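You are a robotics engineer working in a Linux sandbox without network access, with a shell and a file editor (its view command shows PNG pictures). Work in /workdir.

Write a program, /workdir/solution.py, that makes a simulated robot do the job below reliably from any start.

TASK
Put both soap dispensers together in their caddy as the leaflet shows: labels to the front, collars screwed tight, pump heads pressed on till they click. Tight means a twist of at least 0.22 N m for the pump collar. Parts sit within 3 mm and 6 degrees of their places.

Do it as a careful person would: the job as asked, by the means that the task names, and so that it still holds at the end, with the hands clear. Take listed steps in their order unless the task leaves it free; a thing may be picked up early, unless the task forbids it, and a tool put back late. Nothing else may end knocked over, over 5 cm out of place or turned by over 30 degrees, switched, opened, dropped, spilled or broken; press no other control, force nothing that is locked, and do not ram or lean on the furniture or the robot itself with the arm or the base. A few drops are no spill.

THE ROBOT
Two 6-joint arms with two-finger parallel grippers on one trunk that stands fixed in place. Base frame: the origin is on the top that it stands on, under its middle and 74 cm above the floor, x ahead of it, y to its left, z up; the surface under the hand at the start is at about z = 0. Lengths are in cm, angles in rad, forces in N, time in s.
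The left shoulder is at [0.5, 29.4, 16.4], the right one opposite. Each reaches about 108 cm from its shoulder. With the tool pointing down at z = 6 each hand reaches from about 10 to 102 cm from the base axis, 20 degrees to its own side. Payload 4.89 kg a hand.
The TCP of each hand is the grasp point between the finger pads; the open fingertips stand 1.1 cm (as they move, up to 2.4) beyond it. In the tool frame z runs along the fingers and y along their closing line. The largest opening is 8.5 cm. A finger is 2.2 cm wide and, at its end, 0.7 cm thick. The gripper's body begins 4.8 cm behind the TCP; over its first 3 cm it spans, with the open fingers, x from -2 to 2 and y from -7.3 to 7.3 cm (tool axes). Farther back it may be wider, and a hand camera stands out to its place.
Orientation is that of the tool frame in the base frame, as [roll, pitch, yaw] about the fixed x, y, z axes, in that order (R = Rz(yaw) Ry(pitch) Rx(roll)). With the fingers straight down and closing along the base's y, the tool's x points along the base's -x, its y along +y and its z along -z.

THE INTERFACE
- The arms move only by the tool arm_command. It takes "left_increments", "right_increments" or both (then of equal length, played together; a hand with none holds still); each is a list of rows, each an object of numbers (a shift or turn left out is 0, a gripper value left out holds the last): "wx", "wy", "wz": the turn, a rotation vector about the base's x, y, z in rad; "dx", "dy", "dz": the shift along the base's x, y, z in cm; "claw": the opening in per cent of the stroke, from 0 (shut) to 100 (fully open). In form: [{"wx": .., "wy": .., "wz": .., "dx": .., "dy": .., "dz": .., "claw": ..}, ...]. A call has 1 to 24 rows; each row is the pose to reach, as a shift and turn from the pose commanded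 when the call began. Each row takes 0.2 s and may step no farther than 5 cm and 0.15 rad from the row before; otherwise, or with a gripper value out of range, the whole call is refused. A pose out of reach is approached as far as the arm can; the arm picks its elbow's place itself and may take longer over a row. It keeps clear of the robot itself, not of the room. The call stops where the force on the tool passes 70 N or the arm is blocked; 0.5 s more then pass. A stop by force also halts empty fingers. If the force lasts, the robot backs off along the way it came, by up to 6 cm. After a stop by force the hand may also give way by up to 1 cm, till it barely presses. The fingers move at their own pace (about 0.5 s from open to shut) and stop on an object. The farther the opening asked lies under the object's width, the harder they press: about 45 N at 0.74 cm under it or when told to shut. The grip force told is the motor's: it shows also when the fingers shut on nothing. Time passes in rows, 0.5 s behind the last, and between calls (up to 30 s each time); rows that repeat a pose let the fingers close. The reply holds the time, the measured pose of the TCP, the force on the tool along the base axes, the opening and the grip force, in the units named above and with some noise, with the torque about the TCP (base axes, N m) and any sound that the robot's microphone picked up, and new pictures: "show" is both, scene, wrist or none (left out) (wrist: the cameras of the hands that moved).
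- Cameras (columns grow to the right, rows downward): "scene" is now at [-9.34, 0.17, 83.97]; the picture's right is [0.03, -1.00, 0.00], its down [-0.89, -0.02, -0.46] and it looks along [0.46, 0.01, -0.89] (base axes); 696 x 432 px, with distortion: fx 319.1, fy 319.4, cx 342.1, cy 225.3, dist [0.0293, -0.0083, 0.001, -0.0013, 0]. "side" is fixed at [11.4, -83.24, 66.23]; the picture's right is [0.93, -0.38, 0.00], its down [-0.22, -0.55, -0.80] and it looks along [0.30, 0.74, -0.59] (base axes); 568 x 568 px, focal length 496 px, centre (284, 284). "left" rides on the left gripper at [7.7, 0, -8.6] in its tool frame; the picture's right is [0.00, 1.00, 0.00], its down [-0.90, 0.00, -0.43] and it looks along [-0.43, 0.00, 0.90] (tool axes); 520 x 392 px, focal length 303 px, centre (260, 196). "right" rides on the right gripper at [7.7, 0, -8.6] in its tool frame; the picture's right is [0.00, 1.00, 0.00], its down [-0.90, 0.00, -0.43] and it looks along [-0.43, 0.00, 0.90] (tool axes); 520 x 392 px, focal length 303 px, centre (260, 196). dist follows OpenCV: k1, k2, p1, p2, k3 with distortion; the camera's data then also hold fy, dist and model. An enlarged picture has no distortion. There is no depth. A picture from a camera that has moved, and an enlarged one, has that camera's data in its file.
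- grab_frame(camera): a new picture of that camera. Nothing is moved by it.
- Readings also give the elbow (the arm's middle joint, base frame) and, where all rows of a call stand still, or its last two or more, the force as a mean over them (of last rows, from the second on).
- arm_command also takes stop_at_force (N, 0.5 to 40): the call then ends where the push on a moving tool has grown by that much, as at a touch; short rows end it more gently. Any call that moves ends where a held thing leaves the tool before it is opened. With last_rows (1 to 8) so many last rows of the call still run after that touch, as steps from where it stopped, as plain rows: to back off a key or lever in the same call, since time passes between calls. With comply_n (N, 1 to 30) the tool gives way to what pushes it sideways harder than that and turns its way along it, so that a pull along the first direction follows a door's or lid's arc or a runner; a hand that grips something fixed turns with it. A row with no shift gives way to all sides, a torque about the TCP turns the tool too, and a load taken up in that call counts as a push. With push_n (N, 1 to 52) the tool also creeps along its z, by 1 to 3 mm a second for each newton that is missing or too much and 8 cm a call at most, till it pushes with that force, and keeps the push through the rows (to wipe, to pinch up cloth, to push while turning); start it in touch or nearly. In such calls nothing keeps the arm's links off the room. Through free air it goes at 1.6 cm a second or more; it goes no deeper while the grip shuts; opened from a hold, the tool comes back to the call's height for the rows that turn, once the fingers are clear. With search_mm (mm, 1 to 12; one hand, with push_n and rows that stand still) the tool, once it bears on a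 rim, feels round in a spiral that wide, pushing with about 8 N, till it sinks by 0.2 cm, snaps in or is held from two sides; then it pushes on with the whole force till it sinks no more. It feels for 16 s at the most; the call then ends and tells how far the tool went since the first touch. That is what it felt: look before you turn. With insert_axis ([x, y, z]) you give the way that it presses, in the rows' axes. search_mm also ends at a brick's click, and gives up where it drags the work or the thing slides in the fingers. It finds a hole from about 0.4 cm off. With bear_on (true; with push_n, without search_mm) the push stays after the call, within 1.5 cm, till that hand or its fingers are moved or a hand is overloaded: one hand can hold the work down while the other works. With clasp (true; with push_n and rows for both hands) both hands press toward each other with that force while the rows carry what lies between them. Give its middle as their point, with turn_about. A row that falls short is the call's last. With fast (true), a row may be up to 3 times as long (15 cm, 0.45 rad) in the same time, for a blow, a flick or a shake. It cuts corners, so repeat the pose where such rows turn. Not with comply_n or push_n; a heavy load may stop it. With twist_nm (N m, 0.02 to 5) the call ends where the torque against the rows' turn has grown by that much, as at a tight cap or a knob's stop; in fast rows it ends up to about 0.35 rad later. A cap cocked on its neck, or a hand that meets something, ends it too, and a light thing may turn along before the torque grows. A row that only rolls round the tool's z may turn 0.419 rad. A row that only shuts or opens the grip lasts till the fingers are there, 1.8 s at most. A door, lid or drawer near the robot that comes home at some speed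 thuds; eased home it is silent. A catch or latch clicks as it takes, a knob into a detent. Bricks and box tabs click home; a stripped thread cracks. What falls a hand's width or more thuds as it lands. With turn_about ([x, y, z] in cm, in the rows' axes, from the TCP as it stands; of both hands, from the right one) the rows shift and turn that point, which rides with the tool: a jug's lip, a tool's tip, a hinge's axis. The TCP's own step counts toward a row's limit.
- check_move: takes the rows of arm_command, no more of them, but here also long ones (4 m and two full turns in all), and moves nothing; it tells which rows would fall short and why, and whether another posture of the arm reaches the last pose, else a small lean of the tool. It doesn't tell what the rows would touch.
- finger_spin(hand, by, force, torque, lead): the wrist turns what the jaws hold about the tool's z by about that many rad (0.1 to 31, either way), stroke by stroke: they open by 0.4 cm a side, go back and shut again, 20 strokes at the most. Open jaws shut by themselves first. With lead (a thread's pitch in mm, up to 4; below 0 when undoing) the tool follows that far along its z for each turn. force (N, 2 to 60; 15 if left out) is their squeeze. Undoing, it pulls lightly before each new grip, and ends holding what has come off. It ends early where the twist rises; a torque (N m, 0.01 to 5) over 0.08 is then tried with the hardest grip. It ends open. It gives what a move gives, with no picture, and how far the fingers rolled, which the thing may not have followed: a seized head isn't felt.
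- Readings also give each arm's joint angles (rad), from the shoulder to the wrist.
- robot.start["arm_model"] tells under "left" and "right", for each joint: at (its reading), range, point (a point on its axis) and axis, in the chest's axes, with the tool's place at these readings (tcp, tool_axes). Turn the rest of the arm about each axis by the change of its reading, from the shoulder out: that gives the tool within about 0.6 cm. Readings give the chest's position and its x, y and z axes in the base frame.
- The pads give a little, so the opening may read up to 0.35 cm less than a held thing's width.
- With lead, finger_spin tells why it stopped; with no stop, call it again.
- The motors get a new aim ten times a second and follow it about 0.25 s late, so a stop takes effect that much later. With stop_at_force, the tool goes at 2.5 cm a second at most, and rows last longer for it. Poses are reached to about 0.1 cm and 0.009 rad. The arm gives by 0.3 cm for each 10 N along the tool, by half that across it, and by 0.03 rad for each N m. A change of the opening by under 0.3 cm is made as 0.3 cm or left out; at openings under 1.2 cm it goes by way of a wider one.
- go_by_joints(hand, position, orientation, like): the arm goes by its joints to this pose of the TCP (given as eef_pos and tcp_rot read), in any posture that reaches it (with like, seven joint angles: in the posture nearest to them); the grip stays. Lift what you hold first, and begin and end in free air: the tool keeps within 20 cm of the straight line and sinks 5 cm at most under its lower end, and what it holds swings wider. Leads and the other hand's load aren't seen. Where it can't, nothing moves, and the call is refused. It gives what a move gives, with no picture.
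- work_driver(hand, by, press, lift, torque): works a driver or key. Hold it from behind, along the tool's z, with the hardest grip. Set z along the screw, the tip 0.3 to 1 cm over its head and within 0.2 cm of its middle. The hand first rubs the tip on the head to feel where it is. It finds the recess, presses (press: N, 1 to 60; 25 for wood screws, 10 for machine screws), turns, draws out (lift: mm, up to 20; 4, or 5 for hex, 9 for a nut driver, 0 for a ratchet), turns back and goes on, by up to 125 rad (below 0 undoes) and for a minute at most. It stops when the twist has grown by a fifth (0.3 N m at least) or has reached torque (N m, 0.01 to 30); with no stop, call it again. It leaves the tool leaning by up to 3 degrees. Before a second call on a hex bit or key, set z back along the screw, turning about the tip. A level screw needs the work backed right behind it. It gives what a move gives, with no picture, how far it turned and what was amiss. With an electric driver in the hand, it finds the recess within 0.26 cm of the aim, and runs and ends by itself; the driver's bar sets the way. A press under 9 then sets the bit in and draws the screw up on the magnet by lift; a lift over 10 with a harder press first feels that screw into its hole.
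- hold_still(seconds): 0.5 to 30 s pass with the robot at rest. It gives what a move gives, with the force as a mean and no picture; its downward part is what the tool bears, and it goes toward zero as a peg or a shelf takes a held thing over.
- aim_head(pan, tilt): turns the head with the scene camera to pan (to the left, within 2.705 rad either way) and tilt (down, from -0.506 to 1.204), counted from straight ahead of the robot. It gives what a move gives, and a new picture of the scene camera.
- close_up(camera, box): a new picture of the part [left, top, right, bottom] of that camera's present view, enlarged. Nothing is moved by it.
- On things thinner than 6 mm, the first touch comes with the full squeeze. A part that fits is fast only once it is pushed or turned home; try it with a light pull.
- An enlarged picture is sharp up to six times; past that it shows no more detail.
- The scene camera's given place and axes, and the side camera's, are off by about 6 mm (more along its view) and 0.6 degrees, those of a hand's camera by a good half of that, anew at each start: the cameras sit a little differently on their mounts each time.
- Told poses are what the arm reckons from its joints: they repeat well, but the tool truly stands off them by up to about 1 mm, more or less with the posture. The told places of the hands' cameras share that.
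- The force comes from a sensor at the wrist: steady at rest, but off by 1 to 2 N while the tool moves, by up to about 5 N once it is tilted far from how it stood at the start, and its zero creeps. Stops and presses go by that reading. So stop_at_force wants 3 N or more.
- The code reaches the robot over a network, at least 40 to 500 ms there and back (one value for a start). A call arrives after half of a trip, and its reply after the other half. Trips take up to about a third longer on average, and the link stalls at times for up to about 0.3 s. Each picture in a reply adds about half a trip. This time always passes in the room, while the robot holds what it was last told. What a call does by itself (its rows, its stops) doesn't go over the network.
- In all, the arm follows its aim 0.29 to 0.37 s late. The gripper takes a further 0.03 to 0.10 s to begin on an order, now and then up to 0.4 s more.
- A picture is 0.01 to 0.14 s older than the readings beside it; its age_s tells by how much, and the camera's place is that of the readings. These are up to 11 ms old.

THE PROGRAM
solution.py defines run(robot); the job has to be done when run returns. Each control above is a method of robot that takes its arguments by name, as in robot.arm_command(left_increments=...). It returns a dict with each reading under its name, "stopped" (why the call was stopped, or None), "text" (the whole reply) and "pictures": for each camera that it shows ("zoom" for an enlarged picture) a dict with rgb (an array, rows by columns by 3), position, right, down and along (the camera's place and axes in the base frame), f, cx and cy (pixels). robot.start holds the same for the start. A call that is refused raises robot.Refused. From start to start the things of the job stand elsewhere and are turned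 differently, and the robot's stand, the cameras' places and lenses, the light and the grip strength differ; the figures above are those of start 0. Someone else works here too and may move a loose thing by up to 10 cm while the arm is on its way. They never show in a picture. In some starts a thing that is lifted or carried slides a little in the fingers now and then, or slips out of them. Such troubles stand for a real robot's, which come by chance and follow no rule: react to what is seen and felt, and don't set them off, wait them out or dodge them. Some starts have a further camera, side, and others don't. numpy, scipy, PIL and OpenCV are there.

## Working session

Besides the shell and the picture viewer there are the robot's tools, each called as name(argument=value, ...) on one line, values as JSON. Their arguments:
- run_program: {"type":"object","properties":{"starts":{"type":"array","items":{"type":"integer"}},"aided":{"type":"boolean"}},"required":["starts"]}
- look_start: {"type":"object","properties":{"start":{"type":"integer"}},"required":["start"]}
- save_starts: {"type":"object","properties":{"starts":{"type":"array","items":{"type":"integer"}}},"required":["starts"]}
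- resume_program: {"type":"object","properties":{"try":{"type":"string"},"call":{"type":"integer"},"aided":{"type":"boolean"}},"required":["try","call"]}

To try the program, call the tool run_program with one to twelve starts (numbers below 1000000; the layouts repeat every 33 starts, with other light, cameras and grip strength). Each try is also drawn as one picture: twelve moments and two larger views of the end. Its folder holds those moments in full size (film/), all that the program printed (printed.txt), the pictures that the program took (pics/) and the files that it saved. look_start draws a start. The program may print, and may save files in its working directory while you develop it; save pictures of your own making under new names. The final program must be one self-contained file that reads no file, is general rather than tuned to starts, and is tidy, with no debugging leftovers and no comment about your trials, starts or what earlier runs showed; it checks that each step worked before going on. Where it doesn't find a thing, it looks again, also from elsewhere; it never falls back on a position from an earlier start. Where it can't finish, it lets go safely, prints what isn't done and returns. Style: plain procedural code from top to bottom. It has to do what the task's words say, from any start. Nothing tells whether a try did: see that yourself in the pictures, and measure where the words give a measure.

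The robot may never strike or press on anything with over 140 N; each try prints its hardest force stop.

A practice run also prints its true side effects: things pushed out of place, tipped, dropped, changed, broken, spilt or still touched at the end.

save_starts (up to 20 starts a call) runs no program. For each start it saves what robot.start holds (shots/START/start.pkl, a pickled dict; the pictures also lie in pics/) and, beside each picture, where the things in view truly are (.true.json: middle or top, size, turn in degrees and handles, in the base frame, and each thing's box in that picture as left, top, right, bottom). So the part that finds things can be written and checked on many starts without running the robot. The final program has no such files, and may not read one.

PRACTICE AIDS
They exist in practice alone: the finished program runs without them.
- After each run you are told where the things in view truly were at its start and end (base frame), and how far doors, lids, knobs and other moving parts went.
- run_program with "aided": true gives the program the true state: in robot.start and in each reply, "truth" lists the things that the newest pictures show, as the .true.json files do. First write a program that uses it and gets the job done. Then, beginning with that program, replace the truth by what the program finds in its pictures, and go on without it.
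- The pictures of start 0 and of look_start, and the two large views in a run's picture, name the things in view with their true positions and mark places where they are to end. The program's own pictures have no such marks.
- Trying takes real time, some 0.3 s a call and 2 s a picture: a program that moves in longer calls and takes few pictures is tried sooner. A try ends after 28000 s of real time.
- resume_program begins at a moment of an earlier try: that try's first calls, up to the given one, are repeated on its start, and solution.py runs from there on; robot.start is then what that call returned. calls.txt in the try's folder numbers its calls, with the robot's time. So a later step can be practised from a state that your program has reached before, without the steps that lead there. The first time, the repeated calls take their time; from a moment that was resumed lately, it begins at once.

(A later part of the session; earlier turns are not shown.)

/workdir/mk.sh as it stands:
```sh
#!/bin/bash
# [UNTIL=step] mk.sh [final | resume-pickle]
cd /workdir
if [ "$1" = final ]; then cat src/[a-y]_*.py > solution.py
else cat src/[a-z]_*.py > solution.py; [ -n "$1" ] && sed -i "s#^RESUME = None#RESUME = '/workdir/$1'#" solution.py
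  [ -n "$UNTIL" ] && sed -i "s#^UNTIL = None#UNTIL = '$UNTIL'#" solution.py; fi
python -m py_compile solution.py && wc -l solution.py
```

```bash
cd /workdir && cat src/h_steps.py src/z_dev.py && ./mk.sh
```

```text
# ---------------------------------------------------------------- putting the dispensers together

def seating(height, entry, rest, slack, guide):
    """height: of the part's foot over the bench when it is home. entry: how much higher it may first touch.
    rest: how much higher it is when the hand has lowered it. slack: within so much of that, it is surely on its seat.
    guide: the part by which the hand aims."""
    return SimpleNamespace(height=height, entry=entry, rest=rest, slack=slack, guide=guide)


SEATS = {'bottle': seating(CADDY_FLOOR, 2.8, 0, 1.5, None), 'seal': seating(11.5, 0.6, 0.25, 0.22, 'bottle'),
         'insert': seating(2.3, 10.0, 0, 1.5, 'seal'), 'collar': seating(10.8, 4.9, 0.9, 0.4, 'insert'),
         'sleeve': seating(12.8, 2.9, 0, 0.9, 'insert'), 'head': seating(14.55, 1.15, 0.65, 0.9, 'insert')}
TIGHT = 0.22
POCKET_PLAY = 2.6                       # tightening turns a bottle clockwise in its pocket by up to so many degrees
FAINT = 0.15


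def seat_of(step, pocket):
    """The pose of that step's part when it is home."""
    seat = of_kind('caddy')[0].pose @ frame((0, POCKETS[pocket], SEATS[step].height))
    if SEATS[step].guide:
        seat[:2, 3] = S.stacks[pocket][SEATS[step].guide].pose[:2, 3]
    return seat @ turned(Z, -POCKET_PLAY / 2 if step == 'head' else 0)


def showing(part, pose):
    """What there is to see of the part when it sits at that pose on a bottle."""
    return make_thing('stem' if part.kind == 'insert' else part.kind, pose)


def seek_caddy(hand):
    """Looks for the caddy from high above the place where it last stood."""
    place = middle_of(of_kind('caddy')[0])
    poses = [camera_at(hand, place + (0, y, 44), place, X) for y in (-9, 9)]
    if not place_fixture('caddy', [look(hand) for pose in poses if travel(hand, pose)]):
        raise Setback('the caddy was not found')


def sight_caddy(hand):
    """The caddy as the hand's camera shows it near its place."""
    caddy = of_kind('caddy')[0]
    seen_in = sights_of(caddy, [look(hand, middle_of(caddy), 22)])
    found = make_thing('caddy', caddy.pose)
    fit(found, seen_in, LEVEL, 0.15)
    refit(found, seen_in, (1.5, 1.5, 0), LEVEL)
    return found


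def sight_seat(hand, step, pocket):
    """Measures where the caddy and the part that takes the next one stand. False if the caddy doesn't show where it was."""
    found, stack = sight_caddy(hand), S.stacks[pocket]
    if found.score < 0.2:
        return False
    move_caddy(found.pose)
    if SEATS[step].guide:
        guide = stack[SEATS[step].guide]
        seen_in = sights_of(guide, [look(hand, apply(guide.pose, (guide.shape.height - 1) * Z), 9)])
        found, give = showing(guide, guide.pose), (0.3, 0.3, 0.01, 0.0005, 0.0005, 0.005)
        fit(found, seen_in, give, 0.1)
        if refit(found, seen_in, (0.5, 0.5, 0), give) > FAINT:
            guide.pose[:2, 3] = found.pose[:2, 3] + found.pose[:2, 2] * guide.shape.height
        elif found.score < FAINT / 2 or guide is list(stack.values())[-1]:
            if guide is list(stack.values())[-1]:
                stack.popitem()
            raise Setback(f'the {guide.kind} no longer shows on its seat')
    return True


def excess(part, step):
    """How much higher the part is than the hand should be able to lower it."""
    return part.pose[2, 3] - SEATS[step].height - SEATS[step].rest


def put_on(step, pocket):
    """Lowers the held part onto its seat: a collar onto the thread, a head till it clicks."""
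    part, hand, seat = S.held, S.held.hand, SEATS[step]
    spins = ALL_ROUND if HOLDS[part.kind].spins is ALL_ROUND else [0]
    for attempt in range(3):
        goals = np.array([seat_of(step, pocket) @ turned(Z, spin) @ inverse(part.grip) for spin in spins])
        costs = effort(hand, goals, WIDEST, all_but(part, of_kind('caddy')[0], *S.stacks[pocket].values()))
        hovers = [frame((seat.entry + 7) * Z + 2 * side * goal[:3, 1]) @ goal for goal in goals for side in (1, -1)]
        _, index = reach_one([hand], hovers, penalties=np.repeat(costs, 2), beyond=np.repeat(frame(seat.rest * Z) @ goals, 2, 0))
        check_grip()
        if not sight_seat(hand, step, pocket):
            seek_caddy(other_hand(hand))
            continue
        goal = seat_of(step, pocket) @ turned(Z, spins[index // 2]) @ inverse(part.grip)
        above, bottom = frame((seat.entry + 0.7) * Z) @ goal, frame((seat.rest - 0.2) * Z) @ goal
        glide(hand, frame(2 * Z) @ above)
        glide(hand, above)
        if feel(hand, above, bottom, 5, 0.3 if step == 'insert' else 0.15) and sight_caddy(hand).score < 0.06:
            glide(hand, above)
            continue
        if excess(part, step) > 0.25:
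            check_grip()
        if excess(part, step) > 0.25 and attempt and step != 'insert':
            play(hand, [tool_pose(hand)] * 2, push_n=9, search_mm=3, insert_axis=[0, 0, -1])
        elif 0.25 < excess(part, step) < seat.slack and step != 'head':
            feel(hand, tool_pose(hand), bottom, 5, 0.15)
        if excess(part, step) < seat.slack and (step != 'head' or press_home(seat_of(step, pocket))):
            return
        rise(hand, seat.entry + 2 - seat.rest - excess(part, step))
    raise Setback(f'the {part.kind} does not go onto its seat')


def tighten(hand, collar, seat):
    """Screws the collar down, then proves the twist with the hardest grip."""
    hold = HOLDS['collar']

    def square(foot, spin=0):
        place = np.r_[collar.pose[:2, 3], foot + hold.height - hold.bite + fingertip(hold.width)]
        return frame(place) @ turned(Z, yaw_of(tool_pose(hand)) + 180 + spin) @ DOWNWARD

    S.held = None
    if not is_near(tool_pose(hand), square(collar.pose[2, 3]), 0.2, 0.025):
        set_gap(hand, hold.width + 1.2)
        glide(hand, square(collar.pose[2, 3]))
    for _ in range(3):
        note(S.robot.finger_spin(hand=hand, by=25, force=20, torque=TIGHT + 0.08, lead=3))
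        set_gap(hand, hold.width + 1.2)
        regrips = np.array([square(seat[2, 3] + 0.2, spin) for spin in (0, -30, 30)])
        glide(hand, regrips[np.abs(postures(hand, regrips)[0][:, 5]).argmin()])
        set_gap(hand, 0)
        gripped = tool_pose(hand)
        if gap_of(hand) < hold.width - 0.4:
            break
        play(hand, [gripped @ turned(Z, 0.7 * k) for k in range(1, 21)], twist_nm=TIGHT + 0.05)
        if 'torque' in (S.reply['stopped'] or ''):
            return
    raise Setback('the collar does not come tight')


def press_home(seat):
    """Pushes the held head onto the stem till it clicks, and sets its nozzle to the front. False if it doesn't go on."""
    head, hand = S.held, S.held.hand
    home = frame((seat[2, 3] - head.pose[2, 3]) * Z) @ tool_pose(hand)
    for force in (22, 32):
        if not head.clicked:
            feel(hand, tool_pose(hand), frame(-GIVE * (force + 3) * Z) @ home, force, 0.08)
            play(hand, [frame(GIVE * S.reply[hand + '_contact_force'][2] * Z) @ tool_pose(hand)])
    check_grip()
    facing = nudged(head.pose, 0, Z * turn_of(seat @ inverse(head.pose)), head.pose[:3, 3])
    if angle_between(head.pose[:3, 0], facing[:3, 0]) > 2:
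        glide(hand, facing @ inverse(head.grip))
    return head.clicked or head.pose[2, 3] < seat[2, 3] + 0.2


def is_home(part, step, pocket):
    """Looks at the part that was just let go, from further sides if need be, and tells whether it sits where and as it should."""
    hand, seat, views = S.busy, seat_of(step, pocket), []
    aim, size = (apply(seat, 12 * Z), 9) if step == 'insert' else (apply(seat, part.shape.middle), 2 * part.shape.radius + 3)
    for bearings in ((0, 15, -15) if step == 'bottle' else (), (35, 55, 15), (-35, -55, -15)):
        if bearings:
            fronts = [seat @ turned(Z, bearing) @ frame((8, 0, 22 - seat[2, 3])) @ turned(Z, 180) @ DOWNWARD for bearing in bearings]
            reach_one([hand], fronts, penalties=np.arange(3))
        views.append(look(hand, aim, size))
        found, seen_in, higher = showing(part, seat), sights_of(part, views[-2:]), 0.7 * (len(views) > 2)
        fit(found, seen_in, (0.3, 0.3, 0.02, 0.002, 0.002, 0.1), 0.15)
        refit(found, seen_in, (0.7, 0.7, higher), (0.2, 0.2, 0.01 + higher / 7, *[0.002 if step == 'insert' else 0.03] * 2, 0.1))
        part.pose, part.score = found.pose, found.score
        if step == 'bottle':
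            face_label(part, views)
        askew = np.degrees(np.linalg.norm(turn_of(part.pose @ inverse(seat)))) if step in ('bottle', 'head') else tilt_of(part.pose)
        if part.score > FAINT and gap_between(part.pose, seat) < 0.5 and askew < (4 if step == 'head' else 7):
            return True
    if part.score < 2 * FAINT:
        part.pose = seat
    return False


def fetch(kind, step, pocket):
    """Gets the step's part into a hand, upright. True if the hand has taken it on the stem, where it was left before."""
    for _ in range(4):
        if S.held:
            set_down()
        part = next_part(kind, seat_of(step, pocket))
        grasp(part, seat_of(step, pocket))
        if SEATS[step].guide == 'insert' and np.hypot(*(part.pose - seat_of(step, pocket))[:2, 3]) < 0.5 and excess(part, step) < 0.5:
            return True
        lift(part)
        if part.direct:
            return False
    raise Setback(f'the {kind} could not be stood upright')


def open_jobs():
    """The steps still to do, in the leaflet's order. The bottle in hand goes first; one that gives trouble waits for the other."""
    pockets = sorted(S.stacks, key=lambda pocket: -1 if S.held and S.held.kind == pocket else S.attempts['bottle', pocket] // 3)
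    return [(step, pocket) for step in SEATS for pocket in pockets if step not in S.stacks[pocket]]


def install():
    """Fetches the part for the next step, fits it and checks it. A part still in hand gets one more try with that grip."""
    step, pocket = open_jobs()[0]
    kind = pocket if step == 'bottle' else step
    S.attempts[step, pocket] += 1
    if S.held and S.held.kind == kind and S.held.direct:
        S.held.direct = False
        put_on(step, pocket)
    elif not fetch(kind, step, pocket) or (step == 'head' and not press_home(seat_of(step, pocket))):
        put_on(step, pocket)
    part, hand, seat = S.held, S.held.hand, seat_of(step, pocket)
    if step == 'collar':
        tighten(hand, part, seat)
    let_go(hand)
    rise(hand, 6)
    if not is_home(part, step, pocket):
        raise Setback(f'the {kind} does not sit as it should')
    part.pose = frame(np.r_[(part.pose - seat)[:2, 3], 0]) @ seat
    S.stacks[pocket][step] = part
    print(f'{S.reply["clock"]:.0f} s: the {step} is fitted ({pocket})')


def back_off():
    """After a setback: the hand lets go unless it carries a part, and draws back if it is down among the things."""
    hand = S.busy
    if not S.held and S.reply[hand + '_grip_force'] > 3:
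        let_go(hand)
    if room_among(all_but(S.held), tool_pose(hand)[None, :3, 3], 0, 5.0)[0] < 4 or tool_pose(hand)[2, 3] < 8:
        play(hand, straight(tool_pose(hand), tool_pose(hand) @ frame(-6 * Z), 2.5))


def persist(action, *arguments):
    """Tries the action till it works, a few times at most."""
    for attempt in range(8):
        try:
            if attempt:
                back_off()
            action(*arguments)
            return True
        except (Setback, S.robot.Refused) as setback:
            print(f'{S.reply["clock"]:.0f} s: {setback}')
    return False


def begin(robot):
    S.robot, S.reply, S.held, S.busy = robot, robot.start, None, 'left'
    S.arms = {hand: make_arm(hand) for hand in HANDS}
    S.mount = {hand: inverse(tool_pose(hand)) @ camera_pose(robot.start['pictures'][hand]) for hand in HANDS}
    S.correction, S.calibrated = {hand: np.eye(4) for hand in HANDS}, set()
    S.things = [make_thing('arm base', frame((*arm.points[0, :2], 0))) for arm in S.arms.values()]
    S.things += [make_thing('mast', np.eye(4)), make_thing('walls', frame(NEAREST_BOARD))]
    S.stacks, S.attempts = {pocket: {} for pocket in POCKETS}, collections.Counter()
    S.spares, S.views, S.searches, S.outdated, S.fruitless = [], [], 0, True, False


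def run(robot):
    begin(robot)
    if persist(survey):
        for bottle in sorted(of_kind(*POCKETS), key=lambda bottle: gap_between(bottle.pose, of_kind('caddy')[0].pose)):
            S.stacks[bottle.kind] = S.stacks.pop(bottle.kind)
        while open_jobs() and sum(S.attempts.values()) < 60 and persist(install):
            pass
    if open_jobs():
        persist(back_off)
    if S.held:
        persist(set_down)
    for hand in (S.busy, other_hand(S.busy)):
        persist(park, hand, parkings(hand))
    undone = ', '.join(f'{step} ({pocket})' for step, pocket in open_jobs())
    print(f'Not done: {undone}' if undone else 'Both dispensers are put together.')


# ================================================================ development only
import sys, os, time, pickle, traceback, builtins, re
np.set_printoptions(precision=2, suppress=True, linewidth=200)
D = SimpleNamespace(n=0, truth={}, shots=0, log=open('log.txt', 'w', buffering=1), t0=time.process_time(), w0=time.time(), fails=0)
RESUME = None
CHECKS_COUNT = True
UNTIL = None
MAXFAIL, MAXTIME = 4, 1500
NAMES = {'soap caddy': 'caddy', 'hand soap bottle': 'amber bottle', 'dish soap bottle': 'green bottle', 'neck seal': 'seal', 'pump insert': 'insert',
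         'pump collar': 'collar', 'stem sleeve': 'sleeve', 'pump head': 'head', 'linen basket': 'basket', 'leaflet': 'leaflet',
         'bottle board': 'bottle board', 'pump board': 'pump board'}
def log(*a): builtins.print(*a, file=D.log)
def print(*a):
    log('##', *a)
    if 'is fitted' not in str(a) and 'put together' not in str(a):
        builtins.print(*a); D.fails += 1; snapshot('fail')
        if D.fails >= MAXFAIL or S.reply['clock'] > MAXTIME: raise SystemError('given up')
def chain():
    f, out = sys._getframe(2), []
    while f and f.f_code.co_name not in ('persist', '_run'):
        if not f.f_code.co_name.startswith(('<', '_')) and f.f_code.co_name not in ('play', 'follow'): out.append(f.f_code.co_name)
        f = f.f_back
    return '<'.join(out[:4])
class Proxy:
    def __init__(self, robot): self.r, self.start, self.Refused = robot, robot.start, robot.Refused
    def __getattr__(self, name):
        def _call(**k):
            D.n += 1
            try: r = getattr(self.r, name)(**k)
            except self.r.Refused as e:
                log(D.n, 'REFUSED', name, chain(), e); raise
            hand = k.get('hand') or k.get('camera') or ('left' if 'left_increments' in k else 'right')
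            opts = {a: b for a, b in k.items() if 'increments' not in a and a not in ('hand', 'camera', 'box')}
            if r.get('truth') and r.get('pictures'): D.truth = r['truth']
            if name == 'check_move':
                D.n -= not CHECKS_COUNT
                if 'every row' not in r['text']: log(D.n, hand[0].upper(), 'CHECK', chain(), len(k[hand + '_increments']), r['text'][:130])
            elif hand + '_eef_pos' in r:
                T = frame(r[hand + '_eef_pos'], Rotation.from_euler('xyz', r[hand + '_tcp_rot']).as_rotvec())
                extra = [l for l in r['text'].split('\n') if not re.match(r'(clock|left_|right_|chest|head pan|stopped|left joints allow|right joints allow|hardest press|stops so far|$)', l)]
                log(f"{D.n} {r['clock']:.0f}s {hand[0].upper()} {chain()} n{len(k.get(hand + '_increments', []))} {opts or ''} p{T[:3, 3]} tilt{angle_between(T[:3, 2], -Z):.0f} "
                    f"yaw{(yaw_of(T)) % 360 - 180:.0f} gap{r[hand + '_finger_gap']:.2f} g{r[hand + '_grip_force']:.0f} F{np.array(r[hand + '_contact_force']).round(1)}",
                    ('STOP ' + r['stopped'].replace('the force on the tool changed by as much as was asked', 'touch').split('; the commanded')[0]) if r.get('stopped') else '', ' | '.join(extra)[:400])
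            else: log(D.n, hand[0].upper(), name, chain())
            return r
        return _call
def true_of(thing):
    c = [t for t in (D.truth.values() if isinstance(D.truth, dict) else D.truth) if NAMES.get(t['name']) == thing.kind]
    if not c: return ''
    t = min(c, key=lambda t: np.linalg.norm(middle_of(thing) - t['centre']))
    m = apply(thing.pose, (0, 0, thing.shape.middle[2])) if thing.kind == 'head' and 0 else middle_of(thing)
    return f" err{m - t['centre']} truetilt{t.get('tilt') or 0} dyaw{(yaw_of(thing.pose) - t['yaw'] + 90 + 180) % 360 - 180:.0f}"
def told(thing): return f"{thing.kind} {thing.score:.2f} at{thing.pose[:3, 3]} tilt{tilt_of(thing.pose):.1f} yaw{yaw_of(thing.pose):.0f}" + true_of(thing)
def shot(view, things, name):
    im = (255 * (view.rgb / 255.) ** 0.7).astype('u1').copy()
    for t in things:
        e = outline(t.shape, t.pose, eye_pose(view)[:3, 3], planes_in([view.fingers, *all_but(t)]), 200, True)
        for u, v in project(view, apply(t.pose, e.point)):
            if 0 <= u < im.shape[1] - 1 and 0 <= v < im.shape[0] - 1: im[int(round(v)), int(round(u))] = (0, 255, 0)
    os.makedirs('d', exist_ok=True)
    cv2.imwrite(f'd/{D.n:04d}_{name}.jpg', im[::-1, ::-1, ::-1], [cv2.IMWRITE_JPEG_QUALITY, 88])
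def after(name):
    def _deco(post):
        old = globals()[name]
        def _new(*a, **k):
            try:
                out = old(*a, **k)
            except Setback:
                post(None, *a, **k); raise
            post(out, *a, **k)
            return out
        _new.__name__ = name
        globals()[name] = _new
    return _deco
_make_view = make_view
def make_view(hand, picture, gap):
    v = _make_view(hand, picture, gap); v.rgb = picture['rgb']; D.view = v
    os.makedirs('k', exist_ok=True)
    keep = {k: picture[k] for k in ('position', 'right', 'down', 'along', 'f', 'cx', 'cy')}
    pickle.dump(dict(keep, jpg=cv2.imencode('.png', picture['rgb'])[1], hand=hand, gap=gap, truth=D.truth, why=chain(), mount=S.mount, correction=dict(S.correction),
                     things=[(t.kind, t.pose.copy(), t.score, is_fitted(t), t is S.held) for t in S.things]), open(f'k/{D.n:04d}.pkl', 'wb'))
    return v
@after('survey')
def _(out):
    for t in S.things + S.spares:
        if t.shape.point.size: log('   ', 'spare' if any(t is s for s in S.spares) else '', told(t))
    log('    cpu', round(time.process_time() - D.t0), 'corr', {h: np.r_[c[:3, 3], np.degrees(turn_of(c))] for h, c in S.correction.items()})
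    for i, v in enumerate(S.views): shot(v, [t for t in S.things if t.shape.point.size], f'survey{i}')
@after('recognise')
def _(out, part, views): log('    recognise', told(part)); shot(views[-1], [part], 'rec_' + part.kind[:5])
@after('face_label')
def _(out, bottle, views): log('    label', out, label_signs(bottle, views), told(bottle))
@after('check_grip')
def _(out):
    p = S.held
    if p: log('    grip', p.grip[:3, 3], 'axis', p.grip[:3, 2], told(p)); shot(D.view, [p], 'grip_' + p.kind[:5])
@after('sight_seat')
def _(out, hand, step, pocket):
    g = [of_kind('caddy')[0]] + ([S.stacks[pocket][SEATS[step].guide]] if SEATS[step].guide else [])
    log('    seat', out, D.scores[-2:], *map(told, g)); shot(D.view, g, 'seat_' + step)
D.scores = []
@after('sight_caddy')
def _(out, hand):
    if out: log('    caddy', (out.pose - of_kind('caddy')[0].pose)[:2, 3], told(out))
@after('refit')
def _(out, *a): D.scores.append(round(float(out), 2))
@after('is_home')
def _(out, part, step, pocket): log('    home', out, (part.pose - seat_of(step, pocket))[:3, 3], told(part)); shot(D.view, [part], 'home_' + step)
@after('fit_mount')
def _(out, hand, *a): log('    mount', hand, np.round(out, 2))
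@after('hover_over')
def _(out, part, seat, choices, loyalty):
    if out: log('    plan', len(choices), f'{out.hand} cost{out.cost:.1f} gap{out.gap:.1f} direct{out.direct} near{out.at_hand} p{out.tool[:3, 3]} z{out.tool[:3, 2]} y{out.tool[:3, 1]}')
def snapshot(folder):
    os.makedirs(folder, exist_ok=True)
    pickle.dump({k: v for k, v in vars(S).items() if k not in ('robot', 'views', 'reply')} | {'start': dict(S.robot.start), 'last': dict(S.reply)}, open(f'{folder}/{D.n:04d}.pkl', 'wb'))
_persist = persist
def persist(action, *a):
    if RESUME and action is survey and not D.__dict__.get('skipped'):
        D.skipped = True; return True
    D.begun, D.fails = True, 0
    if action is install and open_jobs()[0][0] == UNTIL: raise SystemError('enough')
    log('=====', action.__name__, open_jobs()[:1], 'call', D.n, 'cpu', round(time.process_time() - D.t0), 'real', round(time.time() - D.w0))
    snapshot('st')
    return _persist(action, *a)
_run, _begin = run, begin
def begin(robot):
    if not RESUME: return _begin(robot)
    saved = pickle.load(open(RESUME, 'rb')); now = robot.start if 'left_eef_pos' in robot.start else saved['last']; saved.pop('last', 0); robot.start = saved.pop('start')
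    vars(S).update(saved); S.robot, S.reply, S.views = robot, now, []
    D.n = int(os.path.basename(RESUME)[:4])
    for t in S.things + S.spares: t.shape = SHAPES[t.kind]
def run(robot):
    try: _run(Proxy(robot))
    except SystemError: log('GIVEN UP')
    except Exception: log(traceback.format_exc()); builtins.print(traceback.format_exc()[-200:])
    log('cpu', round(time.process_time() - D.t0))
1806 solution.py
```

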